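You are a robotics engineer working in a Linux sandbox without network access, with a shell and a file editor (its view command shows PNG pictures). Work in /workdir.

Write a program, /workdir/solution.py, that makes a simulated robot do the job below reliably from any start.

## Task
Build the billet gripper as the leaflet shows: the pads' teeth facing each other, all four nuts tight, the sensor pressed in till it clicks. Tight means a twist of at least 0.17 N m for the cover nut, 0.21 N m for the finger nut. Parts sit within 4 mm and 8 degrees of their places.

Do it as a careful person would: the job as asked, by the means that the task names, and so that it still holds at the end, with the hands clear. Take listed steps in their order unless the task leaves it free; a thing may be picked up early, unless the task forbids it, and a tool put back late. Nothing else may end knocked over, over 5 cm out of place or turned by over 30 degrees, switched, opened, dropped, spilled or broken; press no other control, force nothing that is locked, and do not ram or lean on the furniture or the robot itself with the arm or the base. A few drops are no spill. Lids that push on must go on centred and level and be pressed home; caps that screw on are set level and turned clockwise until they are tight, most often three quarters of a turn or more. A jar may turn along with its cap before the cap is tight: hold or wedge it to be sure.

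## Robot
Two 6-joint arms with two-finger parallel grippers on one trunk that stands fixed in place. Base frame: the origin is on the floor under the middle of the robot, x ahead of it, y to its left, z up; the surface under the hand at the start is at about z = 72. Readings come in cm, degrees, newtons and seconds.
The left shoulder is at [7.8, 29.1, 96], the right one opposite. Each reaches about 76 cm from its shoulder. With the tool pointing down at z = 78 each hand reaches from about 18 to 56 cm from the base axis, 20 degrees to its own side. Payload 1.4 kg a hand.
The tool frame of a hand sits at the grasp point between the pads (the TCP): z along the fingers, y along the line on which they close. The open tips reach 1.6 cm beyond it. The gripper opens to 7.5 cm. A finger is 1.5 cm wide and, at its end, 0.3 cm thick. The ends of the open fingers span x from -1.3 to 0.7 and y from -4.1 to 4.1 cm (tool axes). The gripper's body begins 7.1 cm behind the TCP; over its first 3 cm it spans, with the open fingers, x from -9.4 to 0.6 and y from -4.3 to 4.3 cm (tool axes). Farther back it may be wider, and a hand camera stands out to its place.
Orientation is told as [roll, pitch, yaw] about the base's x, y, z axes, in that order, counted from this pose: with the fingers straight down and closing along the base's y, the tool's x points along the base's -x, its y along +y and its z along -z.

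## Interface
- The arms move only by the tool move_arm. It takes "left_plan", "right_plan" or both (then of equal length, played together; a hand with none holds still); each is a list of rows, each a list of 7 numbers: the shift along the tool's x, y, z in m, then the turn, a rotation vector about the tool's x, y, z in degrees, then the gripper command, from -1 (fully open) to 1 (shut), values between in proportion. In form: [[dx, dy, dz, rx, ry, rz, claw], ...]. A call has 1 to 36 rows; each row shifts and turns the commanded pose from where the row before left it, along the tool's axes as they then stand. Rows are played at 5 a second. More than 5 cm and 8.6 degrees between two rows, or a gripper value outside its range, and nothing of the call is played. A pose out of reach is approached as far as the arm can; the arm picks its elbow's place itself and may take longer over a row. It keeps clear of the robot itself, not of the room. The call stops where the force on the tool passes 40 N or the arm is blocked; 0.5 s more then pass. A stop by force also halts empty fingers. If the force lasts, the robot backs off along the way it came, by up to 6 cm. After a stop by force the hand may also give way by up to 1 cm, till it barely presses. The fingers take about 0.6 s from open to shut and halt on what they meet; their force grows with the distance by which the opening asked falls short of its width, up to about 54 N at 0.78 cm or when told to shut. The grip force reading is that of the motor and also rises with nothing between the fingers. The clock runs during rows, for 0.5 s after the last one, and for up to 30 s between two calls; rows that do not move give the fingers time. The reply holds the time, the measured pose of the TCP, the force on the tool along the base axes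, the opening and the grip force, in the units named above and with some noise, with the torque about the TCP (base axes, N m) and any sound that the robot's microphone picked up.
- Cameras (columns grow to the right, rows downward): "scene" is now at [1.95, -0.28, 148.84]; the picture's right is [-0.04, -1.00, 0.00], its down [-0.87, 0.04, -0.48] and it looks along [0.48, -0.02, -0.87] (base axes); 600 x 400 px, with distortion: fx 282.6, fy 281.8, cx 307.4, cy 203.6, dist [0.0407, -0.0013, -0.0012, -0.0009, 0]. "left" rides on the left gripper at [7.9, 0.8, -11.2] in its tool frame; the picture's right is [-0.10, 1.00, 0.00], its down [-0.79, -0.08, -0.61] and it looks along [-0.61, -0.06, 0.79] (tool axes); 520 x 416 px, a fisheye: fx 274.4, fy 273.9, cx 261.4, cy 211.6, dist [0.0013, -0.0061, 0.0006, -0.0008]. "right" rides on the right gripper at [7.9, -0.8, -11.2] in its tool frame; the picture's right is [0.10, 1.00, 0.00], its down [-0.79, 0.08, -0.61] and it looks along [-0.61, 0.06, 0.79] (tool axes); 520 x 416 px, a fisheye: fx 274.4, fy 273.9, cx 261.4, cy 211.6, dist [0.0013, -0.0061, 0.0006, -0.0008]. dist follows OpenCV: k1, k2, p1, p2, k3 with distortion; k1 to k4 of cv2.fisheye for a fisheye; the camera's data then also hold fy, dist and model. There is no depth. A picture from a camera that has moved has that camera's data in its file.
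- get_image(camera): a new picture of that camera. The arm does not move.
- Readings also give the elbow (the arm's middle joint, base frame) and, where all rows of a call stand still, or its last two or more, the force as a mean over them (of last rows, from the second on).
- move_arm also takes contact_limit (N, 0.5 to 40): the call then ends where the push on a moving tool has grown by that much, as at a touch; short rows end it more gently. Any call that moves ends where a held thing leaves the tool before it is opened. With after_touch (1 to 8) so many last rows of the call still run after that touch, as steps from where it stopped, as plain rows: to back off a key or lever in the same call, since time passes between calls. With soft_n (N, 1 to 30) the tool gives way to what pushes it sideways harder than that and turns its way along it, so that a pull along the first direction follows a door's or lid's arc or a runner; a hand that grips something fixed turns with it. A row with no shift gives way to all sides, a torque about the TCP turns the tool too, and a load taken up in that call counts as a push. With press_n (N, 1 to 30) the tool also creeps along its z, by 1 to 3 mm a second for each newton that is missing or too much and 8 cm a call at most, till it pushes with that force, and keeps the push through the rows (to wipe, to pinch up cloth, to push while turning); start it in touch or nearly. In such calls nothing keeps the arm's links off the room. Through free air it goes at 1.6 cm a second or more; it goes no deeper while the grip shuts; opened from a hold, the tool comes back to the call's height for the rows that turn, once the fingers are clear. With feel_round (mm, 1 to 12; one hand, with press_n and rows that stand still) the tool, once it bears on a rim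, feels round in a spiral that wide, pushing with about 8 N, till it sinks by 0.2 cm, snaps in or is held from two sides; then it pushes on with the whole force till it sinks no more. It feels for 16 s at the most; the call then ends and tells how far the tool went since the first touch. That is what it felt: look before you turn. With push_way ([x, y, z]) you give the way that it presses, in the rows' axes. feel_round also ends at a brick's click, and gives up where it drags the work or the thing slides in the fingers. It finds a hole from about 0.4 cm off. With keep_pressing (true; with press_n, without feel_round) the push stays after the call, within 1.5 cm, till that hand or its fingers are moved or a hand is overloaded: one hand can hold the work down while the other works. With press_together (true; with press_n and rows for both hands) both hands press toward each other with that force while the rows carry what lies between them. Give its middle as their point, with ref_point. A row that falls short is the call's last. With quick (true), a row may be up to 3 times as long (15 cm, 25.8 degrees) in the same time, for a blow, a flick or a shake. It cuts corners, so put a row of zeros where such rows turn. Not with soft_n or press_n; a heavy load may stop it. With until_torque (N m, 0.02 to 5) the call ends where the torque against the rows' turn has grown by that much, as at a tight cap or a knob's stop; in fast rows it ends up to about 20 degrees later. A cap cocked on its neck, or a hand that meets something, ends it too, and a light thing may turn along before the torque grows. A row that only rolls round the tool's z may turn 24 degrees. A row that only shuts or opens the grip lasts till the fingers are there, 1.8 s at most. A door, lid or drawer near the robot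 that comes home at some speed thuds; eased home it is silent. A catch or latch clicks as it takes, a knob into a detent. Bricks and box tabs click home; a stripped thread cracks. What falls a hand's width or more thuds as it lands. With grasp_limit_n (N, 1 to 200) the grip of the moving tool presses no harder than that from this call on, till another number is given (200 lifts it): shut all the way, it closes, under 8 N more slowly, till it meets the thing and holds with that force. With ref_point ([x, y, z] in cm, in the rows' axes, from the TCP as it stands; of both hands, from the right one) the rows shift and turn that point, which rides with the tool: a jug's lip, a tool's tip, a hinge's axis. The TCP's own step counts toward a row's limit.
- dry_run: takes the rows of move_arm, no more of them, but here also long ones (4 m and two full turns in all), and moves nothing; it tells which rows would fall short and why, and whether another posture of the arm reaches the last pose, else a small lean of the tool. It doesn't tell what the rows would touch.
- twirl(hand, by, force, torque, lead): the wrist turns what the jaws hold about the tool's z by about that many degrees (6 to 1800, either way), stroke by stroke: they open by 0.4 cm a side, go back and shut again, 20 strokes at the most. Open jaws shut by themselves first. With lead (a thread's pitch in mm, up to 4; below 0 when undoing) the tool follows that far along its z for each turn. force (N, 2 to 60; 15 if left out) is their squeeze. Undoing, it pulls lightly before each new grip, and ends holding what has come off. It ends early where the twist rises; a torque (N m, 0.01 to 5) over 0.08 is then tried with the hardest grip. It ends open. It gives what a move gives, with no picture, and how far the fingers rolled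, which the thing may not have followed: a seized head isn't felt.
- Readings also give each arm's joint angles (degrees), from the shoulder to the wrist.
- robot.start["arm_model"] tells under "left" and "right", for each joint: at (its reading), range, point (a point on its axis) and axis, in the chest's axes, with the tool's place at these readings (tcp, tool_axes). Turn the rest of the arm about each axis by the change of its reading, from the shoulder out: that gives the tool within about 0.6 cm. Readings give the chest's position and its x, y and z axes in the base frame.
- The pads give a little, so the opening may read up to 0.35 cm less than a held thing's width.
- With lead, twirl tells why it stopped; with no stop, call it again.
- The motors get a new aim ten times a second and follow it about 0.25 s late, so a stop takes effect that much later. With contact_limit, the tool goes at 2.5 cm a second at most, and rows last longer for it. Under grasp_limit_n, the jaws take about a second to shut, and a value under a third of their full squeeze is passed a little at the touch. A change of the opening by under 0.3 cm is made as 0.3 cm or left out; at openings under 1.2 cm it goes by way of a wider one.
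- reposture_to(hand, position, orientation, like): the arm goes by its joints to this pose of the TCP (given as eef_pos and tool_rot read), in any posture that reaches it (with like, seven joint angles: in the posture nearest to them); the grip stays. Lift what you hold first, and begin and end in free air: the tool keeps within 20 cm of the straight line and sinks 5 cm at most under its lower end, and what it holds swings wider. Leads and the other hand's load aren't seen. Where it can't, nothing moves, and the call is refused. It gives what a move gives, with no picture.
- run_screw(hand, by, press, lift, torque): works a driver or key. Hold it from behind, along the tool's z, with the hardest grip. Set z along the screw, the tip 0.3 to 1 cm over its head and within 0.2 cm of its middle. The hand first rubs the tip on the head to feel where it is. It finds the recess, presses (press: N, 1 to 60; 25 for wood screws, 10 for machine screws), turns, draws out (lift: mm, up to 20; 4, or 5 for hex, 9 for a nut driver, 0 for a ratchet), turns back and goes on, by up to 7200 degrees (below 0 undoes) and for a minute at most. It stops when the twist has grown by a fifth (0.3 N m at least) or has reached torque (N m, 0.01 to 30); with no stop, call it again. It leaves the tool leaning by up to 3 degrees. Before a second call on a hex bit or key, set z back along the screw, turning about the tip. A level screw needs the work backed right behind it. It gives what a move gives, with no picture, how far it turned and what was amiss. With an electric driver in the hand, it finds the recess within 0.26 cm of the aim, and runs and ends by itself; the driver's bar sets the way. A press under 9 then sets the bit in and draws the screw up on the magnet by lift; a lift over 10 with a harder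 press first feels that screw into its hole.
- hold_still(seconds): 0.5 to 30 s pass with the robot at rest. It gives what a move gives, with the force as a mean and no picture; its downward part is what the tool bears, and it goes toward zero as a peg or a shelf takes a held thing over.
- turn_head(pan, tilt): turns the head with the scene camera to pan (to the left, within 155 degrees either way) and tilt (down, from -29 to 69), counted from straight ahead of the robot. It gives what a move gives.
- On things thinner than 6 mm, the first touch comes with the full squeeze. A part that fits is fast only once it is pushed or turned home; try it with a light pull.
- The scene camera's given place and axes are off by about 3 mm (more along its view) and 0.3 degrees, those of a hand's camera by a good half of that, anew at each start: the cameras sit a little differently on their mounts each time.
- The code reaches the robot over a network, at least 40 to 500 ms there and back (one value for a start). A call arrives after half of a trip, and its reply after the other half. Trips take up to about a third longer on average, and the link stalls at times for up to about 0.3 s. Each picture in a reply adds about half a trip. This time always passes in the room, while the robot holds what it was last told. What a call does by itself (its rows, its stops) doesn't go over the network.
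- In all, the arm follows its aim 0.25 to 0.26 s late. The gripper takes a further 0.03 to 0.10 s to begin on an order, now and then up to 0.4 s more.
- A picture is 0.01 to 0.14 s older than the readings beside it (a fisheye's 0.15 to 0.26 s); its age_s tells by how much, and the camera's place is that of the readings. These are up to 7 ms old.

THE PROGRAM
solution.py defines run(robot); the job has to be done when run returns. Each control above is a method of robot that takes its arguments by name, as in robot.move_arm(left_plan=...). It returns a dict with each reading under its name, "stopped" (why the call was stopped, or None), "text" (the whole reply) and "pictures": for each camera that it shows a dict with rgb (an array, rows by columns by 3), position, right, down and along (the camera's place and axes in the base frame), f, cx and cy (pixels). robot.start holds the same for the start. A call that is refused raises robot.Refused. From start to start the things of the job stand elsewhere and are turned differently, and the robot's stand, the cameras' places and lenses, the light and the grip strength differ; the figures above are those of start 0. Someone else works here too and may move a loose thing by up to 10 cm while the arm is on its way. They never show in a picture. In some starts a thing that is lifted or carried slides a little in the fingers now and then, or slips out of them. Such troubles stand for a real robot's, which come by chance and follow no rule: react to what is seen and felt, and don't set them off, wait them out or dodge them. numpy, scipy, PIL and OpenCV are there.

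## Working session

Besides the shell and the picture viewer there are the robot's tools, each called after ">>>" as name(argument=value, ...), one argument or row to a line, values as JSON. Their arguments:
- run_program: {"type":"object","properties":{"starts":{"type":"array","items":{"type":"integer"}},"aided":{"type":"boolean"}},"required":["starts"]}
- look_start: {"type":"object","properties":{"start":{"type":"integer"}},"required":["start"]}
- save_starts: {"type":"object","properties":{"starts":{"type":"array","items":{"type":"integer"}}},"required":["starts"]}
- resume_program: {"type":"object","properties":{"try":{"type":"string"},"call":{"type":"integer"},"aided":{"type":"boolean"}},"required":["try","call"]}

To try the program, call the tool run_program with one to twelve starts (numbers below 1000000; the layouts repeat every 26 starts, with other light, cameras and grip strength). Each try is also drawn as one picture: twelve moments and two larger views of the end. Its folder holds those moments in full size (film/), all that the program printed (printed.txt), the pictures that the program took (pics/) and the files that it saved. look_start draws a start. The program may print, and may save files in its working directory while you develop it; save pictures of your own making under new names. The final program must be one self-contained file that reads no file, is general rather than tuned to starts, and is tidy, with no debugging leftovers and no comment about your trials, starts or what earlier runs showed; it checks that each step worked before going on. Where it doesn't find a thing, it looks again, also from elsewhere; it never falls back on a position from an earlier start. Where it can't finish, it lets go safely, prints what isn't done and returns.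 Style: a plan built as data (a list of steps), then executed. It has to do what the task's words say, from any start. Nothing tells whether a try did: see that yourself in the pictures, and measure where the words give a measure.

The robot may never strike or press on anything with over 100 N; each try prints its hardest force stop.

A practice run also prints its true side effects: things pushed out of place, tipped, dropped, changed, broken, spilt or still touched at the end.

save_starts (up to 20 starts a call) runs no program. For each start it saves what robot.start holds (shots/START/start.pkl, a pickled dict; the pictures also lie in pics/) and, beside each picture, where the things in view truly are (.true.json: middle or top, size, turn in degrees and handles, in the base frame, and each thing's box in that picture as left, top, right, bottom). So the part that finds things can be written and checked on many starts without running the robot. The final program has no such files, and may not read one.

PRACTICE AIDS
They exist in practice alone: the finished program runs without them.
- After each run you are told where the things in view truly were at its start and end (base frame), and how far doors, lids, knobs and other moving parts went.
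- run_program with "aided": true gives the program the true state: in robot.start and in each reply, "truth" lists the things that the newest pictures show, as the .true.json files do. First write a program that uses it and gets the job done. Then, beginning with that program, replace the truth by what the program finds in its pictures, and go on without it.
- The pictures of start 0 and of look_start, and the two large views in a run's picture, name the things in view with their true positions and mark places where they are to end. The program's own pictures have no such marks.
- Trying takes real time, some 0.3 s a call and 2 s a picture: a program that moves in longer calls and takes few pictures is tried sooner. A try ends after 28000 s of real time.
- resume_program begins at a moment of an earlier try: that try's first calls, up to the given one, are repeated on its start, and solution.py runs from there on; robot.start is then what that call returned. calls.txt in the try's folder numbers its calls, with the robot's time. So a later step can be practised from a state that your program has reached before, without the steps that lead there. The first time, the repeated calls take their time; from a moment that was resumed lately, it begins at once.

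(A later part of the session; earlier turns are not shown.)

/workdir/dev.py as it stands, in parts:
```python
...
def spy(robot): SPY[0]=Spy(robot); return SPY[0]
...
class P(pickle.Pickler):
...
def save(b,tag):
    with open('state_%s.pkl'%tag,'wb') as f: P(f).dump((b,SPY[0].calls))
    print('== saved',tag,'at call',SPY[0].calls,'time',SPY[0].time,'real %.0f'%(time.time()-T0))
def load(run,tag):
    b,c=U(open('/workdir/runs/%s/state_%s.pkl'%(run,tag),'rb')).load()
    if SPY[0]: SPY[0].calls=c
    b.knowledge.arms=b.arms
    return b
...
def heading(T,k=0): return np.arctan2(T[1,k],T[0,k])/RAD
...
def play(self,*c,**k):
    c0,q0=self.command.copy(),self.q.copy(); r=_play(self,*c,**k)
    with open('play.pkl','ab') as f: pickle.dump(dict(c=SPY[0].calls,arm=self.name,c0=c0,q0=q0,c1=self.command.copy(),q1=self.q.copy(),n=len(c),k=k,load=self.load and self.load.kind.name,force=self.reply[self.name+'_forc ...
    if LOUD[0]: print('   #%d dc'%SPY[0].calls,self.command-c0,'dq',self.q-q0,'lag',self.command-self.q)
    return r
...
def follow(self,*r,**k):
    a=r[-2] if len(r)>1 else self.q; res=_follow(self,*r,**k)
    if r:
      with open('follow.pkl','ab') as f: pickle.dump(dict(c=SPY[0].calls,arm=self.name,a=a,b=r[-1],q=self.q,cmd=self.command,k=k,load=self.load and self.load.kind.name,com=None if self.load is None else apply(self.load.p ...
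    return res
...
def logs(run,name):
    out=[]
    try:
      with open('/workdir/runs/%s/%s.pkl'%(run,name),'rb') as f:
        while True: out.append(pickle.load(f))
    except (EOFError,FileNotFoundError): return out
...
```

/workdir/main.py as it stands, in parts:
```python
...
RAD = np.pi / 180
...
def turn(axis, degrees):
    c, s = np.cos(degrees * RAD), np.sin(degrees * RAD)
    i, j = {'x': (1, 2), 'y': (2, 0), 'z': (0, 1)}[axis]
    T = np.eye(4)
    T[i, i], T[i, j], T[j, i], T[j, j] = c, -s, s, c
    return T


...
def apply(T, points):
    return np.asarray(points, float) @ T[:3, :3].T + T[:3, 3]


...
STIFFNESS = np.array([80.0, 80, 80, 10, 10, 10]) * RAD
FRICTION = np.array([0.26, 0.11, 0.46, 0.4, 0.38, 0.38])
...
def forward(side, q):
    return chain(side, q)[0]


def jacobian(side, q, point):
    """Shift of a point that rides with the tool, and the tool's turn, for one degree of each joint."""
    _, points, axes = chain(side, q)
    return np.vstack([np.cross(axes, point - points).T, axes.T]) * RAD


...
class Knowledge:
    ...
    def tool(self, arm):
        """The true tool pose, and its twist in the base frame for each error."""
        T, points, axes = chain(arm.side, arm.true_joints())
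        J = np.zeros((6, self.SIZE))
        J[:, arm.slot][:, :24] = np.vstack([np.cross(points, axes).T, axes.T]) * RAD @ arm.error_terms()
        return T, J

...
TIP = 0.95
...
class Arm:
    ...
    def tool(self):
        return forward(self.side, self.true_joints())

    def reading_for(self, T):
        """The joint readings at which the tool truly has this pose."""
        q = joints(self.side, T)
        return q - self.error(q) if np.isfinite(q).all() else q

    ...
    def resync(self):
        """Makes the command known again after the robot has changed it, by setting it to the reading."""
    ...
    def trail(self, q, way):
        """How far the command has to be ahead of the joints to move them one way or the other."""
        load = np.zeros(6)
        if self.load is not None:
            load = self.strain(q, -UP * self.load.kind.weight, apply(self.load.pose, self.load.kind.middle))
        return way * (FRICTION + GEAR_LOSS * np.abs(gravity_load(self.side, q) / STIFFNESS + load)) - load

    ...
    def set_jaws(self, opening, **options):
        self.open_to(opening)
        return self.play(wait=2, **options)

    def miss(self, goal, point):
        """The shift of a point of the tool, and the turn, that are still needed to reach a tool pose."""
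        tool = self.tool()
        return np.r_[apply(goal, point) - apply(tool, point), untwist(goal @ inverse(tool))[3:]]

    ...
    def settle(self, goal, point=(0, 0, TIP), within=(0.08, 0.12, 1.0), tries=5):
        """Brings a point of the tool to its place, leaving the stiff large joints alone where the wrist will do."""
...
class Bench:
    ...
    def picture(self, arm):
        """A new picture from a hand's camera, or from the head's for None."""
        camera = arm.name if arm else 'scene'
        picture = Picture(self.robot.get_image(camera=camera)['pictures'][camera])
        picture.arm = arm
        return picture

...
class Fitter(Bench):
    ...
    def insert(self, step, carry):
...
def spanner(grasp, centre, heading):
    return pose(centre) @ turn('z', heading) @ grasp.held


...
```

```bash
cd /workdir && cat src/7_fit.py src/8_nuts.py src/9_steps.py
```

```text
# ---------------------------------------------------------------- handling the parts

class Aim:
    """A held part and the seat that it is meant for."""

    def __init__(self, arm, support, seat, planned):
        self.arm, self.thing, self.support = arm, arm.load, support
        self.relative = min((seat @ turn('z', spin) for spin in self.thing.kind.spins),
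                            key=lambda relative: gap(support.pose @ relative, planned)[1])

    def seat(self):
        return self.support.pose @ self.relative

    def tool(self, height, x=0.0, y=0.0):
        """The tool pose that holds the part so far over and beside its seat."""
        return shift(x, y, height) @ self.seat() @ inverse(self.thing.pose)

    def nose(self):
        return apply(self.thing.pose, self.thing.kind.nose)

    def off(self):
        """How far the part's nose is from its seat, and the part's turn from there in degrees."""
        return -self.arm.miss(self.tool(0), self.nose()) / [1, 1, 1, RAD, RAD, RAD]

    def arc(self, level):
        """If the shoulder alone lowers the part to a level: its turn, the part's x, y and heading there,
        and how these follow the wrist's three joints."""
        J = jacobian(self.arm.side, self.arm.true_joints(), apply(self.arm.tool(), self.nose()))
        J[3:] /= RAD
        off, slope = self.off(), J[:, 1] / J[2, 1]
        return ((level - off[2]) / J[2, 1], (off + slope * (level - off[2]))[[0, 1, 5]],
                (J - np.outer(slope, J[2]))[[0, 1, 5], 3:])

    def steer(self, level, spot):
        """Turns the wrist until the shoulder's arc would take the part to this spot of the level."""
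        arm = self.arm
        within = np.array([0.05, 0.05, 99 if self.thing.kind.spins == ROUND else 5 / self.thing.kind.size.max()])
        for k in range(5):
            _, landing, J = self.arc(level)
            miss, J = (np.r_[spot, 0] - landing) / within, J / within[:, None]
            if np.linalg.norm(miss) < 1 + 0.2 * k:
                return
            used = [0, 1, 2] if abs(miss[2]) > 0.7 else [0, 1]
            change = np.zeros(6)
            change[3:][used] = np.linalg.lstsq(J[:, used], miss, rcond=None)[0]
            change[3:] *= np.linalg.norm(J * change[3:], axis=0) > 0.6
            arm.nudge(change)

    def swing(self, level, pace=0.4):
        """Takes the part to a level with the shoulder, the wrist resting in the middle of its friction."""
        arm, change = self.arm, np.zeros(6)
        change[1] = self.arc(level)[0]
        taut = np.where([0, 1, 0, 1, 1, 1], arm.q + arm.trail(arm.q, np.sign(change)), arm.command)
        rows = 1 + int(abs(change[1]) / pace)
        arm.play(*(taut + change * k / rows for k in range(rows + 1)))


class Fitter(Bench):
    """Fetches the parts and fits them."""

    def __init__(self, robot):
        super().__init__(robot)
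        self.built = {}

    def seat(self, step):
        return self.built[step.support].pose @ step.seat

    # -------- choosing

    def free_spots(self, thing, count=10):
        """Poses on the bare table, clear of everything else, in which a thing could be set down."""
        kind = thing.kind
        taken = np.zeros(EXTENT, np.uint8)
        for other in self.knowledge.things:
            if other is not thing and other.holder is None:
                fill(taken, cells(apply(other.pose, other.kind.shape.corners())), 1)
        fill(taken, cells(apply(self.housing.pose, square(-9.5, 5.5, -12, 12, 0))), 1)
        width = cv2.distanceTransform((self.top & (taken == 0)).astype(np.uint8), cv2.DIST_L2, 5) * CELL
        points, rest = places()[::4, ::4].reshape(-1, 3), kind.rests[0]
        spare = width[::4, ::4].ravel() - np.linalg.norm(np.ptp(apply(rest, kind.shape.corners()), axis=0)[:2]) / 2
        reach = np.array([np.linalg.norm((points - shoulder(arm.side))[:, :2], axis=1) for arm in self.arms])
        merit = np.minimum(spare, 4) - 0.15 * np.abs(reach.min(0) - 38) - 0.3 * np.maximum(reach.max(0) - 54, 0) * (reach.max(0) < 66)
        merit[(spare < 1.5) | (points[:, 0] < 22)] = -np.inf
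        spots = []
        while len(spots) < count and np.isfinite(merit.max()):
            spots.append(points[merit.argmax()])
            merit[np.linalg.norm(points - spots[-1], axis=1) < 8] = -np.inf
        return [shift(*spot[:2], self.housing.pose[2, 3]) @ turn('z', heading) @ rest
                for spot in spots for heading in range(0, kind.period(rest), 20) or [0]]

    def plan(self, thing, step, favourite=None):
        obstacles = self.obstacles(thing)
        carry = plan_carry(thing.kind, thing.pose, self.seat(step), step.rise, [], self.arms, obstacles, favourite)
        if carry is None or carry.cost > 7:
            carry = plan_carry(thing.kind, thing.pose, self.seat(step), step.rise, self.free_spots(thing),
                               self.arms, obstacles, favourite)
        return carry

    def choose(self, step):
        things = sorted(self.loose(step.kind), key=lambda thing: -thing.score)
        things = things[:step.kind.count - sum(thing.kind is step.kind for thing in self.built.values())]
        carries = [(thing, self.plan(thing, step)) for thing in things]
        carries = [(thing, carry) for thing, carry in carries if carry]
        if not carries:
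            raise Trouble('no %s is within reach' % step.kind.name)
        return min(carries, key=lambda pair: pair[1].cost)

    # -------- picking up and setting down

    def inspect(self, arm, point, then):
        """Looks closely, and from well above, at what lies round a point."""
        tools, costs = (np.concatenate(parts) for parts in zip(*(self.viewpoints(arm, point, d) for d in (21, 26, 32))))
        if not len(tools):
            raise Trouble('the %s hand cannot get a view' % arm.name)
        rays = (tools @ arm.mount)[:, :3, 3] - point
        distance = np.linalg.norm(rays, axis=1)
        detour = np.abs(joints(arm.side, tools) - joints(arm.side, then)).max(1)
        arm.claw = -1.0
        self.travel(arm, tools[np.argmin(0.5 * costs + detour / 30 + distance / 8 + 8 * ramp(rays[:, 2] / distance, 0.8, 0.2))])
        picture, _ = self.look(arm)
        self.take_stock(picture, point, 17)
        return picture

    def pick(self, thing, carry):
        """Takes hold of a thing and lifts it; tells whether it was still where it had been seen."""
        arm, grasp = carry.arm, carry.grasp
        relative = inverse(thing.pose) @ carry.source.tool
        arm.open_to(max(carry.source.opening, 4.5) if self.obstacles().clearance(
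            (shift(z=2.5) @ carry.source.tool)[None], 4.5) > 0.5 else carry.source.opening)
        self.travel(arm, shift(z=2.5) @ carry.source.tool)
        if not self.look(arm, thing)[1][0]:
            return False
        if gap(thing.pose @ relative, carry.source.tool)[0] > 1:
            return False
        arm.open_to(carry.source.opening)
        arm.settle(shift(z=2.2) @ thing.pose @ relative, within=(0.12, 0.4, 2.0))
        if not self.look(arm, thing)[1][0]:
            return False
        arm.glide(shift(z=0.1) @ thing.pose @ relative)
        arm.settle(thing.pose @ relative, within=(0.08, 0.1, 1.5), tries=3)
        meant = thing.pose @ relative
        trace('pick miss', arm.miss(meant, (0, 0, TIP)) * [1, 1, 1, 57, 57, 57])
        arm.set_jaws(0)
        trace('closed', arm.opening, grasp.grip.width)
        if not -0.45 < arm.opening - grasp.grip.width < 0.25:
            arm.set_jaws(carry.source.opening)
            self.withdraw(arm)
            return False
        swung = 1 + abs(grasp.grip.skew) / 4
        self.knowledge.hold(thing, arm, meant, grasp.held, spread(0.03 * swung, 0.02, 0.03 * swung, 0.5, 0.7 * swung, 0.5))
        arm.load, arm.width = thing, arm.opening
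        self.withdraw(arm, 2.5)
        self.check_load(arm)
        return True

    def withdraw(self, arm, height=3.0):
        tool = arm.tool()
        why = arm.glide(self.raised(arm, tool, tool[2, 3] + height), wait=2)
        if why:
            raise Trouble('the %s hand was stopped: %s' % (arm.name, why))

    def check_load(self, arm, *others):
        """Measures the held thing, allowing for more slip if it is not where it was."""
        thing = arm.load
        if arm.opening < arm.width - 0.3:
            raise Trouble('the %s has slipped out of the hand' % thing.kind.name)
        picture, _ = self.look(arm, *others)
        for slip in (0, 0.1, 0.4):
            self.knowledge.loosen(thing, spread(slip, 0, slip, 0, 25 * slip, 0))
            if self.measure(picture, thing) is not False:
                return
        raise Trouble('the %s is not seen in the hand' % thing.kind.name)

    def let_go(self, arm, opening):
        arm.load = None
        arm.play(arm.q)
        arm.set_jaws(opening)

    def set_down(self, carry):
        arm, thing = carry.arm, carry.arm.load
        self.travel(arm, shift(z=3) @ carry.target.thing @ inverse(thing.pose))
        self.check_load(arm)
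        goal = carry.target.thing @ inverse(thing.pose)
        arm.glide(shift(z=0.5) @ goal)
        arm.glide(shift(z=-0.15) @ goal, pace=0.1)
        where = thing.world()
        self.let_go(arm, carry.target.opening)
        self.put(thing, where, 0.2)
        self.withdraw(arm)

    def fetch(self, step):
        """Gets a part into a hand that can take it to its seat."""
        for _ in range(12):
            thing, carry = self.choose(step)
            trace('carry', step.name, carry.arm.name, carry.cost, 'final' if carry.final else 'relay', carry.grasp.grip, tilt_of(carry.source.tool), tilt_of(carry.target.tool))
            picture = self.inspect(carry.arm, thing.centre(), carry.source.tool)
            if thing not in self.loose() or not self.measure(picture, thing):
                continue
            carry = self.plan(thing, step, carry.arm)
            if carry and self.pick(thing, carry):
                if carry.final:
                    return carry
                self.set_down(carry)
        raise Trouble('the %s could not be picked up' % step.kind.name)

    # -------- fitting

    def call_witness(self, arm, point):
        """Brings the other hand's camera to see the held part from another side; gives that arm if it can."""
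        other, thing = self.other(arm), arm.load
        tools, costs = (np.concatenate(parts) for parts in zip(*(self.viewpoints(other, point, d) for d in (20, 24, 29))))
        tools, costs = np.concatenate([tools, other.tool()[None]]), np.r_[costs, -1.0]
        rays = point - (tools @ other.mount)[:, :3, 3]
        distance = np.linalg.norm(rays, axis=1)
        own = (point - (arm.tool() @ arm.mount)[:3, 3])[:2]
        across = np.abs(rays[:, 0] * own[1] - rays[:, 1] * own[0]) / np.linalg.norm(own) / distance
        merit = 6 * np.minimum(across, 0.75) - distance / 6 - 0.4 * costs
        merit[-1] -= 9 * (rays[-1] @ (tools[-1] @ other.mount)[:3, 2] < 0.8 * distance[-1])
        hand, points = gripper_shape(arm.opening), apply(thing.pose, thing.kind.shape.points[::3])
        options = []
        for k in np.argsort(-merit)[:150]:
            if len(options) < 25 and self.apart(other, joints(other.side, tools[k])) > APART + 1:
                eye = apply(inverse(arm.tool()), (tools[k] @ other.mount)[:3, 3])
                options.append((merit[k] - 4 * hand.hides(points, eye, 0.1).mean(), k))
        for _, k in sorted(options, reverse=True)[:6]:
            if k == len(tools) - 1:
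                return other
            if self.route(other, tools[k])[1]:
                self.travel(other, tools[k])
                return other
        return None

    def line_up(self, step, aim_at):
        """Holds the part over its seat and measures both, from two sides where the other hand can help."""
        arm, thing, support = aim_at.arm, aim_at.thing, self.built[step.support]
        seen = [] if support is self.housing else [support]
        self.travel(arm, aim_at.tool(step.rise + 1.3))
        self.check_load(arm, *seen)
        trace('hover', aim_at.off())
        witness = self.call_witness(arm, apply(thing.world(), thing.kind.nose))
        if witness:
            self.look(witness, *seen, thing)
            trace('witness', aim_at.off())
        arm.glide(aim_at.tool(step.rise + 0.6), wait=2)
        trace('lower', aim_at.off())
        self.check_load(arm, *seen)
        trace('own', aim_at.off())
        if witness:
            self.look(witness, *seen, thing)
            trace('witness', aim_at.off())

    def tap_in(self, aim_at, level, taps=24):
        """Taps the part on the rim in a widening pattern until it sinks past this level."""
        arm = aim_at.arm
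        arm.settle(aim_at.tool(level + 0.6), aim_at.nose(), (0.25, 0.3, 0.8), tries=2)
        arm.play(arm.q + arm.trail(arm.q, 0))
        for k in range(taps):
            spot = 0.06 * np.sqrt(k) * np.array([np.cos(2.4 * k), np.sin(2.4 * k)])
            for _ in range(3):
                if aim_at.off()[2] < level + 0.25:
                    aim_at.swing(level + 0.6, 1)
            aim_at.steer(level, spot)
            before = aim_at.arc(level)[1]
            aim_at.swing(level - 0.8)
            trace('tap', spot, before, aim_at.arc(level)[1], aim_at.off())
            if aim_at.off()[2] < level - 0.3:
                return True
        return False

    def insert(self, step, carry):
        aim_at = Aim(carry.arm, self.built[step.support], step.seat, carry.target.thing)
        arm = carry.arm
        self.line_up(step, aim_at)
        level = step.rise
        for _ in range(4):
            if not self.tap_in(aim_at, level):
                break
            arm.glide(aim_at.tool(-0.4), pace=0.12)
            trace('down', aim_at.off())
            level = aim_at.off()[2]
            if level < 0.25:
                return aim_at
        raise Trouble('the %s does not go in' % step.name)

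    def leave(self, step, carry, aim_at):
        arm, thing = aim_at.arm, aim_at.thing
        self.let_go(arm, carry.target.opening)
        thing.fitted, self.built[step.name] = True, thing
        self.knowledge.lay(thing, aim_at.seat(), spread(0.06, 0.06, 0.05, 0.2, 0.2, 1), aim_at.support)
        self.withdraw(arm, step.rise + 0.3)
        self.look(arm, thing)

# ---------------------------------------------------------------- nuts

def spanner(grasp, centre, heading):
    return pose(centre) @ turn('z', heading) @ grasp.held


def plan_stroke(nut, centre, drop, arms, obstacles):
    """The arm, the grasp and the range of headings that turn a nut farthest with the least strain."""
    headings, best = np.arange(180, -181, -5), None
    for arm, grasp in product(arms, grasps(nut)):
        if not -11 < tilt_of(grasp.held) < 56:
            continue
        tools = np.array([spanner(grasp, centre, heading) for heading in headings])
        cost = np.maximum(posture_cost(arm, tools, 0.5, 3.0), posture_cost(arm, shift(z=-drop) @ tools, 0.0, 3.0))
        free = cost < 4.5
        free[free] = obstacles.clearance(shift(z=-drop) @ tools[free], grasp.span + 0.9) > 0.02
        ends = np.flatnonzero(np.diff(np.r_[0, free, 0])).reshape(-1, 2)
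        for first, last in ends:
            merit = min(last - first - 1, 30) * 5 - 8 * cost[first:last].mean()
            if best is None or merit > best[0]:
                best = merit, arm, grasp, headings[first:last]
    return best

# ---------------------------------------------------------------- the plan

def at(x, y, z, heading=0):
    return shift(x, y, z) @ turn('z', heading)


# The seat is counted in the support's frame; `rise` is how far over it the part first meets the work.
Step = namedtuple('Step', 'name kind support seat rise')
STEPS = [
    Step('piston', PISTON, 'housing', at(0, 0, 2.8), 3.66),
    Step('left slider', SLIDER, 'housing', at(0, 3.95, 4.45, 90), 2.01),
    Step('right slider', SLIDER, 'housing', at(0, -3.95, 4.45, 90), 2.01),
    Step('cover', COVER, 'housing', at(0, 0, 6.46, 90), 3.6),
    Step('left cover nut', COVER_NUT, 'housing', at(0, 8.62, 7.46), 1.1),
    Step('right cover nut', COVER_NUT, 'housing', at(0, -8.62, 7.46), 1.1),
    Step('left finger', FINGER, 'left slider', at(0, 3.96, 3.05, 180), 2.55),
    Step('right finger', FINGER, 'right slider', at(0, 3.96, 3.05, 180), 2.55),
    Step('left finger nut', FINGER_NUT, 'left slider', at(0, 0, 4.55), 1.05),
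    Step('right finger nut', FINGER_NUT, 'right slider', at(0, 0, 4.55), 1.05),
    Step('left pad', PAD, 'left finger', at(0.41, -3.695, 0.55, 0), 1.15),
    Step('right pad', PAD, 'right finger', at(-0.41, -3.695, 0.55, 180), 1.15),
    Step('sensor', SENSOR, 'housing', at(-4.09, -8.22, 4.08), 1.76),
]
```

```bash
cd /workdir && cat runs/021_start0/printed.txt | tail -50; python -c "
from dev import *
for p in logs('021_start0','play')[-14:]:
    print(p['c'],p['n'],p['k'],'q',p['q1'],'lag',p['c1']-p['q1'],p['force'],p['torque'],p['opening'])
"; ls start0/pics v | head -80
```

```text
143.94198574668184 left 25.000000000000007 70 -120 [-0.4   0.    1.91]
0 [0.18 0.07 0.25] [ 0.01  0.01 -0.04] open 2.28 dz -0.06 w [ 73.55 -23.25  10.38   6.66  18.94  -5.83] [-0.04, 0.0, 0.06] ([50.8, 7.6, 80.8], 135.0)
1 [ 0.19 -0.23  0.12] [-0.2   0.1  -0.37] open 2.31 dz -0.18 w [ 85.54 -26.99  12.43   7.73  21.96  -6.81] [-0.04, 0.01, 0.06] ([50.8, 7.6, 80.8], -50.0)
2 [ 0.22 -0.02  0.25] [ 0.07 -0.01 -0.25] open 2.31 dz -0.13 w [ 52.26 -16.27   5.82   4.66  13.52  -4.24] [-0.05, 0.04, 0.06] ([50.8, 7.6, 80.7], 121.0)
3 [0.14 0.   0.23] [-0.17  0.29  0.18] open 2.3 dz -0.03 w [ 82.77 -26.25  12.02   7.39  21.02  -6.61] [0.01, 0.02, 0.12] ([50.8, 7.6, 80.7], -72.0)
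4 [0.23 0.04 0.27] [ 0.04  0.21 -0.23] open 2.3 dz -0.11 w [ 70.85 -22.49   9.77   6.31  18.07  -5.62] [-0.07, -0.04, 0.04] ([50.8, 7.6, 80.6], 103.0)
5 [0.17 0.16 0.25] [-0.08  0.1  -0.08] open 2.31 dz -0.09 w [ 47.15 -14.49   5.57   4.03  11.95  -3.79] [0.01, -0.14, 0.07] ([50.8, 7.6, 80.6], -85.0)
6 [0.02 0.33 0.17] [ 0.06 -0.01  0.07] open 2.31 dz -0.08 w [ 73.21 -22.84  10.31   6.39  18.49  -5.73] [-0.03, -0.07, 0.02] ([50.8, 7.6, 80.5], 84.0)
7 [-0.02  0.18  0.23] [-0.01 -0.06  0.2 ] open 2.3 dz -0.03 w [ 36.37 -10.37   4.55   2.89   9.06  -2.91] [0.04, 0.01, 0.05] ([50.8, 7.6, 80.5], -104.0)
8 [-0.04  0.19  0.39] [-0.1   0.06 -0.03] open 2.31 dz -0.17 w [ 42.42 -12.77   4.29   3.55  10.78  -3.44] [0.01, 0.02, 0.08] ([50.8, 7.6, 80.4], 74.0)
9 [-0.01  0.22  0.35] [-0.47  0.13  0.09] open 2.31 dz -0.11 w [ 46.44 -13.56   5.63   3.77  11.63  -3.65] [-0.02, 0.09, 0.04] ([50.8, 7.6, 80.4], -112.0)
10 [0.02 0.19 0.31] [-0.05  0.04  0.15] open 2.31 dz -0.13 w [ 53.62 -16.09   6.66   4.48  13.47  -4.24] [-0.03, -0.01, 0.03] ([50.8, 7.6, 80.3], 58.0)
11 [-0.29  0.15  0.18] [-0.04  0.14  0.04] open 2.28 dz 0.07 w [29.62 -6.76  2.86  2.26  7.18 -2.31] [-0.01, 0.01, 0.01] ([50.8, 7.6, 80.3], -68.0)
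== saved turned at call 362 time 613.9 real 107
341 0 {'wait': 2, 'grasp_limit_n': 15} q [ 29.97  66.83  37.83  81.11 115.1  105.07] lag [-0.34 -0.3  -2.23  0.73  0.17 -0.13] [5.4, -3.8, -0.3] [0.08, 0.15, 0.02] 2.31
343 41 {} q [ 22.49  65.22  41.3   77.76  65.3  -94.16] lag [-0.52  1.56 -1.29  1.18 -0.56 -1.16] [-6.9, 3.0, 0.6] [-0.02, 0.09, 0.04] 2.3
344 0 {'wait': 2} q [ 22.4   65.2   41.63  77.23  65.19 -94.25] lag [-0.42  1.58 -1.62  1.71 -0.45 -1.08] [-1.9, 1.4, 1.0] [0.03, 0.04, 0.05] 3.4
347 41 {} q [ 29.9   67.92  36.44  81.91 114.25 104.78] lag [-0.28  0.77 -0.83  0.97 -0.63  0.17] [-6.4, 4.4, 0.7] [0.03, -0.04, -0.07] 3.4
348 1 {'pace': 0.4} q [ 29.93  67.73  36.64  82.09 115.03 104.96] lag [-0.3  -0.95 -1.03  1.18  0.04 -0.02] [-2.3, 2.5, -2.2] [-0.06, 0.0, -0.03] 3.4
349 1 {'pace': 0.4} q [ 29.91  67.52  36.62  81.95 114.81 104.88] lag [-0.29 -1.12 -1.01  1.32 -0.3   0.06] [-1.9, 0.6, -1.4] [0.0, 0.0, 0.0] 3.4
350 0 {'wait': 2, 'grasp_limit_n': 15} q [ 29.93  67.03  37.14  81.84 114.73 104.96] lag [-0.3  -0.63 -1.53  1.43 -0.21 -0.01] [-1.4, 1.8, 0.2] [0.0, 0.07, -0.05] 2.31
352 41 {} q [ 22.42  65.    41.54  77.63  65.29 -94.09] lag [-0.44  1.78 -1.53  1.31 -0.55 -1.23] [-6.1, 3.4, 1.7] [-0.03, -0.01, 0.03] 2.31
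353 0 {'wait': 2} q [ 22.34  65.64  40.84  77.97  65.13 -94.74] lag [-0.37  1.14 -0.83  0.97 -0.39 -0.58] [-2.5, 0.6, 1.6] [0.05, -0.01, 0.04] 3.42
356 41 {} q [ 29.85  67.86  36.54  81.28 114.7  104.66] lag [-0.23  0.84 -0.72  1.38 -1.08  0.28] [-1.0, 1.6, 1.3] [0.03, -0.01, 0.0] 3.42
357 1 {'pace': 0.4} q [ 29.84  67.71  36.2   82.2  114.29 105.01] lag [-0.21 -0.87 -0.38  1.34 -0.67 -0.06] [5.4, -2.6, 0.1] [0.03, 0.02, -0.04] 3.42
358 0 {'wait': 2, 'grasp_limit_n': 15} q [ 29.85  67.77  36.54  82.1  114.32 105.05] lag [-0.22 -0.93 -0.71  1.43 -0.7  -0.11] [-2.2, 2.5, 0.3] [0.01, 0.04, -0.02] 2.28
360 40 {} q [ 22.93  65.67  40.9   78.14  63.42 -94.32] lag [-0.95  1.13 -0.71  0.6   1.32 -1.  ] [-7.3, 1.2, 2.1] [-0.01, 0.01, 0.01] 2.06
361 0 {'wait': 2} q [ 22.91  65.89  40.6   78.16  63.43 -94.58] lag [-0.94  0.91 -0.41  0.58  1.31 -0.75] [-1.3, 0.2, 2.8] [0.01, 0.02, 0.03] 3.37
start0/pics:
000_left.json
000_left.png
000_right.json
000_right.png
000_scene.json
000_scene.png

v:
a.png
b.png
```

View /workdir/start0/pics/000_scene.png

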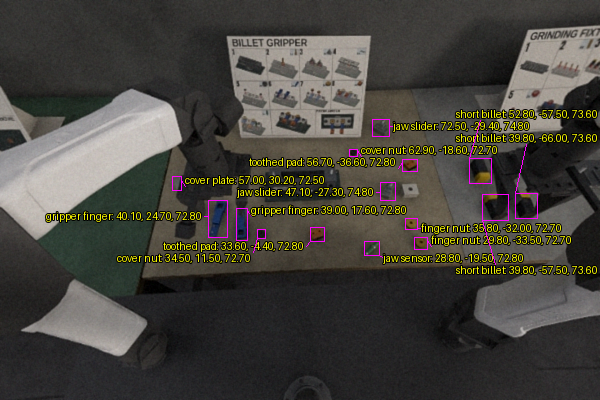

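```bash
cd /workdir && cat > solution.py <<'E'
import sys; sys.path.insert(0,'/workdir')
from dev import *
def run(robot):
    robot=spy(robot); b=load('021_start0','turned'); g,H,seat,z,nut=b.extra; a=b.arms[0]
    def at(h,dz=0): return a.reading_for(spanner(g,seat+[0,0,z+dz],h))
    a.follow(*[at(h) for h in range(-110,11,10)]); a.resync()
    G=spanner(g,seat+[0,0,z],10); a.settle(G,within=(.1,.1,1),tries=5); print(a.miss(G,(0,0,TIP)),a.q)
    a.play(a.q+a.trail(a.q,0))
    def show(h):
        b.picture(a); T=[t for t in robot.truth if t['name']=='cover nut' and t['centre'][2]>76]
        print(h,'head %.1f'%heading(a.tool()@turn('z',180)),'lag',a.command-a.q,a.reply['left_force'],a.reply['left_torque'],a.opening,a.reply['left_gripper_force'],T and (T[0]['centre'],T[0]['yaw']))
    show('open')
    a.set_jaws(0,grasp_limit_n=200); show('shut')
    save(b,'shut')
    off=a.command-at(10)
    for h in list(range(9,0,-1))+list(range(0,-60,-3)):
        a.play(at(h)+off,wait=1); show(h)
E
python -c "
from dev import *
import json
print(json.load(open('shots/0/pics/000_scene.true.json'))[:2] if 1 else 0)
"
```

```text
Traceback (most recent call last):
  File "<string>", line 4, in <module>
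    print(json.load(open('shots/0/pics/000_scene.true.json'))[:2] if 1 else 0)
          ~~~~~~~~~~~~~~~~~~~~~~~~~~~~~~~~~~~~~~~~~~~~~~~~~~~^^^^
KeyError: slice(None, 2, None)
```

>>> resume_program(
  try="021_start0",
  call=362,
  aided=true,
)

```text
start 0: the program ran to its end; ended at 658 s after 69 calls; force stops 0; side effects: bg cover nut1 is still touched; picture: runs/022_start0/film.png
truly, at the start (base frame, cm): wedge piston middle [43.3, 30.2, 75.4], turned 148.0 degrees; cover plate middle [57.0, 30.2, 72.5], turned -58.0 degrees; jaw slider middle [47.1, -27.3, 74.8], turned -29.0 degrees; gripper finger middle [39.0, 17.6, 72.8], turned 94.0 degrees; toothed pad middle [33.6, -4.4, 72.8], turned -162.0 degrees; jaw slider middle [72.5, -29.4, 74.8], turned -133.0 degrees; gripper finger middle [40.1, 24.7, 72.8], turned -99.0 degrees; toothed pad middle [56.7, -36.6, 72.8], turned -154.0 degrees; cover nut middle [62.9, -18.6, 72.7], turned 8.0 degrees; finger nut middle [29.8, -33.5, 72.7], turned 145.0 degrees; cover nut middle [34.5, 11.5, 72.7], turned -35.0 degrees; finger nut middle [35.8, -32.0, 72.7], turned 116.0 degrees; jaw sensor middle [28.8, -19.5, 72.8], turned -141.0 degrees; short billet middle [39.8, -57.5, 73.6], turned -87.0 degrees; short billet middle [39.8, -66.0, 73.6], turned -94.0 degrees; short billet middle [52.8, -57.5, 73.6], turned 88.0 degrees
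truly, at the end (base frame, cm): wedge piston middle [50.9, -1.0, 78.2], turned 118.0 degrees; cover plate middle [50.8, -1.1, 79.1], turned -89.0 degrees; jaw slider middle [50.8, 3.0, 79.4], turned -90.0 degrees; gripper finger middle [39.0, 17.6, 72.8], turned 94.0 degrees; toothed pad middle [33.6, -4.4, 72.8], turned -162.0 degrees; jaw slider middle [50.8, -5.0, 79.4], turned -90.0 degrees; gripper finger middle [40.1, 24.7, 72.8], turned -99.0 degrees; toothed pad middle [56.7, -36.6, 72.8], turned -154.0 degrees; cover nut middle [62.9, -18.6, 72.7], turned 8.0 degrees; finger nut middle [29.8, -33.5, 72.7], turned 145.0 degrees; cover nut middle [50.8, 7.6, 80.3], turned -88.0 degrees; finger nut middle [35.8, -32.0, 72.7], turned 116.0 degrees; jaw sensor middle [28.8, -19.5, 72.8], turned -141.0 degrees; leaflet middle [80.4, -1.4, 85.3], turned -92.0 degrees; short billet middle [39.8, -57.5, 73.6], turned -87.0 degrees; short billet middle [39.8, -66.0, 73.6], turned -94.0 degrees
3], -73.0)
-3 head -0.5 lag [-0.17 -0.3   0.53 -0.66 -0.9  -2.5 ] [-1.4, -0.9, 0.3] [-0.05, -0.1, 0.41] 2.23 53.4 ([50.8, 7.6, 80.3], -75.0)
-6 head -3.1 lag [-0.19 -0.18  0.31 -0.41 -1.05 -2.9 ] [2.7, -3.6, 1.2] [-0.14, -0.07, 0.39] 2.23 53.9 ([50.8, 7.6, 80.3], -77.0)
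-9 head -5.8 lag [-0.22 -0.31  0.6  -0.74 -1.19 -3.19] [1.9, -1.6, 0.0] [-0.17, 0.07, 0.43] 2.24 54.1 ([50.8, 7.6, 80.3], -79.0)
-12 head -8.8 lag [-0.15 -0.3   0.58 -0.68 -1.04 -3.09] [2.4, -2.0, 0.7] [-0.14, -0.09, 0.49] 2.24 54.2 ([50.8, 7.6, 80.3], -81.0)
-15 head -11.3 lag [-0.13 -0.43  0.83 -0.95 -1.17 -3.51] [1.4, -2.8, 1.6] [0.03, -0.04, 0.57] 2.24 54.3 ([50.8, 7.6, 80.3], -83.0)
-18 head -13.8 lag [-0.11 -0.5   0.94 -1.02 -1.28 -4.  ] [1.5, -2.5, 0.7] [-0.05, -0.08, 0.61] 2.24 53.9 ([50.8, 7.6, 80.3], -84.0)
-21 head -16.9 lag [-0.12 -0.37  0.69 -0.68 -1.17 -3.85] [1.0, -0.5, 0.5] [-0.26, 0.0, 0.5] 2.24 54.2 ([50.8, 7.6, 80.3], -86.0)
-24 head -20.0 lag [-0.05 -0.41  0.75 -0.59 -1.01 -3.66] [2.9, -1.7, -0.2] [-0.18, 0.12, 0.53] 2.28 53.7 ([50.8, 7.6, 80.3], -86.0)
-27 head -23.6 lag [-0.02 -0.4   0.68 -0.37 -0.86 -3.03] [2.3, -1.1, 0.4] [-0.1, 0.07, 0.48] 2.28 53.7 ([50.8, 7.6, 80.3], -86.0)
-30 head -27.1 lag [-0.03 -0.35  0.62 -0.11 -0.89 -2.64] [2.4, -1.5, -0.2] [-0.12, 0.1, 0.43] 2.28 54.1 ([50.8, 7.6, 80.3], -87.0)
-33 head -30.3 lag [-0.09 -0.38  0.67 -0.09 -0.91 -2.48] [1.4, -1.0, -0.5] [-0.12, 0.12, 0.33] 2.28 54.4 ([50.8, 7.6, 80.3], -87.0)
-36 head -33.6 lag [-0.18 -0.26  0.4   0.31 -1.02 -2.36] [2.9, -1.3, 0.0] [-0.19, 0.14, 0.3] 2.26 54.1 ([50.8, 7.6, 80.3], -87.0)
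-39 head -37.0 lag [-0.04 -0.11  0.13  0.73 -0.72 -1.86] [3.1, -1.3, 0.9] [-0.16, 0.08, 0.25] 2.24 53.8 ([50.8, 7.6, 80.3], -87.0)
-42 head -39.6 lag [-0.15  0.02 -0.22  1.13 -0.95 -2.32] [-0.5, -0.6, 0.6] [-0.16, 0.05, 0.3] 2.24 53.6 ([50.8, 7.6, 80.3], -87.0)
-45 head -42.3 lag [-0.06  0.02 -0.23  1.27 -0.78 -2.6 ] [-2.7, 0.9, 0.1] [-0.22, 0.05, 0.36] 2.23 53.9 ([50.8, 7.6, 80.3], -87.0)
-48 head -44.8 lag [-0.13  0.23 -0.73  1.95 -0.86 -3.16] [-1.5, -0.5, -0.4] [-0.17, 0.16, 0.38] 2.23 53.7 ([50.8, 7.6, 80.3], -87.0)
-51 head -47.1 lag [-0.03 -0.1  -0.01  1.35 -0.99 -3.69] [2.2, -1.8, -0.5] [-0.1, -0.02, 0.65] 2.24 53.4 ([50.8, 7.6, 80.3], -88.0)
-54 head -50.4 lag [-0.05 -0.01 -0.18  1.29 -0.84 -3.41] [-3.1, -0.1, 0.0] [-0.19, 0.23, 0.55] 2.24 54.6 ([50.8, 7.6, 80.3], -88.0)
-57 head -53.7 lag [ 0.01  0.15 -0.43  1.44 -0.64 -3.16] [-1.9, 0.0, -0.1] [-0.18, 0.18, 0.54] 2.26 54.1 ([50.8, 7.6, 80.3], -88.0)
```

```bash
cd /workdir && head -22 runs/022_start0/printed.txt
```

```text
[ 0.11 -0.07  0.   -0.01  0.   -0.  ] [ 28.44  47.44  75.96  38.17 105.5   39.63]
open head 9.8 lag [-0.22 -0.05 -0.04  0.15  0.07  0.  ] [-1.9, 1.2, 0.4] [0.0, -0.01, -0.06] 3.37 0.0 ([50.8, 7.6, 80.3], -68.0)
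shut head 9.9 lag [-0.1  -0.01 -0.04  0.11  0.08  0.01] [0.8, -0.7, 0.0] [0.08, 0.08, -0.02] 2.24 53.8 ([50.8, 7.6, 80.3], -68.0)
== saved shut at call 373 time 627.1 real 105
9 head 9.8 lag [-0.14 -0.14  0.22 -0.26 -0.25 -0.9 ] [3.1, -2.2, 1.4] [0.12, 0.14, 0.13] 2.24 54.0 ([50.8, 7.6, 80.3], -68.0)
8 head 9.5 lag [-0.22 -0.26  0.47 -0.6  -0.56 -1.75] [4.5, -2.3, 0.8] [0.06, 0.03, 0.19] 2.24 54.2 ([50.8, 7.6, 80.3], -68.0)
7 head 8.7 lag [-0.15 -0.22  0.38 -0.51 -0.56 -1.85] [0.6, -1.0, -0.2] [-0.1, -0.14, 0.15] 2.24 54.1 ([50.8, 7.6, 80.3], -68.0)
6 head 7.8 lag [-0.13 -0.27  0.41 -0.5  -0.62 -1.9 ] [1.4, -2.4, 1.6] [-0.12, -0.12, 0.31] 2.24 53.6 ([50.8, 7.6, 80.3], -69.0)
5 head 6.9 lag [-0.17 -0.33  0.59 -0.7  -0.78 -2.04] [2.2, -2.6, 1.7] [-0.19, -0.09, 0.27] 2.24 53.4 ([50.8, 7.6, 80.3], -69.0)
4 head 6.1 lag [-0.18 -0.43  0.74 -0.87 -0.82 -2.25] [-1.4, 0.0, -0.4] [-0.14, -0.16, 0.24] 2.24 53.9 ([50.8, 7.6, 80.3], -70.0)
3 head 5.1 lag [-0.24 -0.27  0.43 -0.53 -0.99 -2.25] [2.8, -1.4, 1.8] [-0.24, -0.1, 0.31] 2.24 53.7 ([50.8, 7.6, 80.3], -71.0)
2 head 4.3 lag [-0.17 -0.36  0.62 -0.76 -0.88 -2.39] [0.4, -1.7, 1.2] [-0.16, -0.1, 0.28] 2.23 54.1 ([50.8, 7.6, 80.3], -71.0)
1 head 3.1 lag [-0.13 -0.39  0.7  -0.82 -0.78 -2.17] [1.6, -1.2, 0.5] [-0.09, -0.16, 0.32] 2.23 53.6 ([50.8, 7.6, 80.3], -72.0)
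0 head 2.3 lag [-0.2  -0.34  0.59 -0.72 -0.96 -2.38] [2.5, -1.5, 1.3] [-0.14, -0.1, 0.31] 2.23 54.2 ([50.8, 7.6, 80.3], -73.0)
-3 head -0.5 lag [-0.17 -0.3   0.53 -0.66 -0.9  -2.5 ] [-1.4, -0.9, 0.3] [-0.05, -0.1, 0.41] 2.23 53.4 ([50.8, 7.6, 80.3], -75.0)
-6 head -3.1 lag [-0.19 -0.18  0.31 -0.41 -1.05 -2.9 ] [2.7, -3.6, 1.2] [-0.14, -0.07, 0.39] 2.23 53.9 ([50.8, 7.6, 80.3], -77.0)
-9 head -5.8 lag [-0.22 -0.31  0.6  -0.74 -1.19 -3.19] [1.9, -1.6, 0.0] [-0.17, 0.07, 0.43] 2.24 54.1 ([50.8, 7.6, 80.3], -79.0)
-12 head -8.8 lag [-0.15 -0.3   0.58 -0.68 -1.04 -3.09] [2.4, -2.0, 0.7] [-0.14, -0.09, 0.49] 2.24 54.2 ([50.8, 7.6, 80.3], -81.0)
-15 head -11.3 lag [-0.13 -0.43  0.83 -0.95 -1.17 -3.51] [1.4, -2.8, 1.6] [0.03, -0.04, 0.57] 2.24 54.3 ([50.8, 7.6, 80.3], -83.0)
-18 head -13.8 lag [-0.11 -0.5   0.94 -1.02 -1.28 -4.  ] [1.5, -2.5, 0.7] [-0.05, -0.08, 0.61] 2.24 53.9 ([50.8, 7.6, 80.3], -84.0)
-21 head -16.9 lag [-0.12 -0.37  0.69 -0.68 -1.17 -3.85] [1.0, -0.5, 0.5] [-0.26, 0.0, 0.5] 2.24 54.2 ([50.8, 7.6, 80.3], -86.0)
-24 head -20.0 lag [-0.05 -0.41  0.75 -0.59 -1.01 -3.66] [2.9, -1.7, -0.2] [-0.18, 0.12, 0.53] 2.28 53.7 ([50.8, 7.6, 80.3], -86.0)
```

```bash
cd /workdir && python -c "
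from dev import *
for p in logs('022_start0','play')[-32:]:
    q=p['q1'];lag=p['c1']-q; T=forward(1,q)
    J=jacobian(1,q,apply(T,(0,0,TIP)))/RAD; J[:3]/=100
    way=np.clip((q-p['q0'])/.3,-1,1)
    out=[]
    for fr in (0,1):
        tau=STIFFNESS*(lag-fr*way*FRICTION); N=np.diag((STIFFNESS*[.3,.5,.8,.5,.3,.15])**2); P=np.diag(np.array([3,3,3,.5,.5,1])**2)
        out.append(P@J@np.linalg.solve(J.T@P@J+N,tau))
    print(p['c'],out[0],out[1],p['torque'][2])
"
```

```text
369 [ 0.98  0.54 -1.93 -0.01  0.08  0.01] [ 1.1   0.53 -1.82 -0.04  0.06  0.  ] -0.04
370 [ 0.18  0.5   0.15 -0.07  0.05 -0.  ] [ 0.32  0.93  0.27 -0.12  0.1  -0.  ] -0.06
372 [ 0.07  0.23  0.06 -0.02  0.03  0.  ] [-0.02  0.    0.02  0.01  0.    0.01] -0.02
374 [ 0.33  0.59  0.12 -0.11  0.02 -0.19] [ 0.28  0.52  0.16 -0.1   0.02 -0.16] 0.13
376 [ 0.61  1.    0.18 -0.21  0.02 -0.38] [ 0.57  0.98  0.22 -0.2   0.03 -0.33] 0.19
378 [ 0.53  0.88  0.17 -0.17  0.02 -0.39] [ 0.29  0.51  0.37 -0.05  0.03 -0.28] 0.15
380 [ 0.47  0.86  0.26 -0.17  0.02 -0.4 ] [ 0.24  0.59  0.47 -0.07  0.02 -0.29] 0.31
382 [ 0.57  1.01  0.26 -0.23  0.01 -0.45] [ 0.42  0.88  0.34 -0.17  0.01 -0.35] 0.27
384 [ 0.6   1.1   0.35 -0.25 -0.01 -0.49] [ 0.4   0.9   0.49 -0.16 -0.02 -0.39] 0.24
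386 [ 0.68  1.22  0.25 -0.27  0.07 -0.49] [ 0.6   1.08  0.35 -0.2   0.11 -0.39] 0.31
388 [ 0.62  1.12  0.3  -0.24  0.01 -0.51] [ 0.37  0.77  0.36 -0.14 -0.03 -0.41] 0.28
390 [ 0.52  0.98  0.32 -0.22 -0.02 -0.47] [ 0.26  0.7   0.48 -0.11 -0.02 -0.36] 0.32
392 [ 0.64  1.17  0.28 -0.26  0.02 -0.51] [ 0.53  1.04  0.47 -0.19  0.06 -0.41] 0.31
394 [ 0.62  1.14  0.24 -0.23  0.02 -0.52] [ 0.33  0.58  0.33 -0.07  0.01 -0.41] 0.41
396 [ 0.71  1.28  0.14 -0.23  0.06 -0.6 ] [ 0.46  0.78  0.23 -0.09  0.07 -0.48] 0.39
398 [ 0.78  1.45  0.21 -0.28  0.03 -0.66] [ 0.45  1.02  0.38 -0.15  0.02 -0.55] 0.43
400 [ 0.65  1.28  0.22 -0.23  0.01 -0.63] [ 0.3   0.63  0.38 -0.06 -0.   -0.51] 0.49
402 [ 0.65  1.37  0.32 -0.26 -0.03 -0.7 ] [ 0.27  0.83  0.42 -0.11 -0.08 -0.6 ] 0.57
404 [ 0.65  1.49  0.4  -0.27 -0.05 -0.79] [ 0.25  0.96  0.57 -0.12 -0.08 -0.68] 0.61
406 [ 0.61  1.46  0.32 -0.23 -0.02 -0.75] [ 0.33  0.92  0.46 -0.08 -0.01 -0.64] 0.5
408 [ 0.41  1.29  0.41 -0.18 -0.05 -0.7 ] [-0.04  0.67  0.51 -0.02 -0.1  -0.59] 0.53
410 [ 0.19  1.08  0.48 -0.15 -0.04 -0.58] [-0.21  0.53  0.62  0.01 -0.08 -0.47] 0.48
412 [ 0.08  1.03  0.47 -0.15 -0.02 -0.51] [-0.28  0.54  0.52 -0.02 -0.06 -0.41] 0.43
414 [ 0.07  1.14  0.53 -0.18 -0.01 -0.49] [-0.14  0.71  0.42 -0.09 -0.1  -0.39] 0.33
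416 [ 0.11  1.33  0.49 -0.21  0.06 -0.48] [-0.09  0.97  0.56 -0.1   0.04 -0.39] 0.3
418 [-0.14  0.87  0.39 -0.08  0.07 -0.37] [-0.48  0.17  0.38  0.07 -0.   -0.26] 0.25
420 [ 0.04  1.29  0.38 -0.13  0.16 -0.48] [-0.06  0.94  0.37 -0.05  0.11 -0.39] 0.3
422 [-0.09  1.2   0.41 -0.06  0.14 -0.52] [-0.41  0.47  0.24  0.06  0.   -0.4 ] 0.36
424 [ 0.03  1.59  0.34 -0.06  0.24 -0.65] [-0.12  1.2   0.35  0.04  0.19 -0.55] 0.38
426 [-0.15  1.57  0.58 -0.09  0.12 -0.72] [-0.48  0.84  0.48  0.04 -0.02 -0.6 ] 0.65
428 [-0.05  1.48  0.45 -0.08  0.13 -0.67] [-0.25  0.99  0.3   0.    0.01 -0.56] 0.55
430 [-0.06  1.23  0.25 -0.02  0.14 -0.63] [-0.32  0.58  0.08  0.09  0.02 -0.51] 0.54
```

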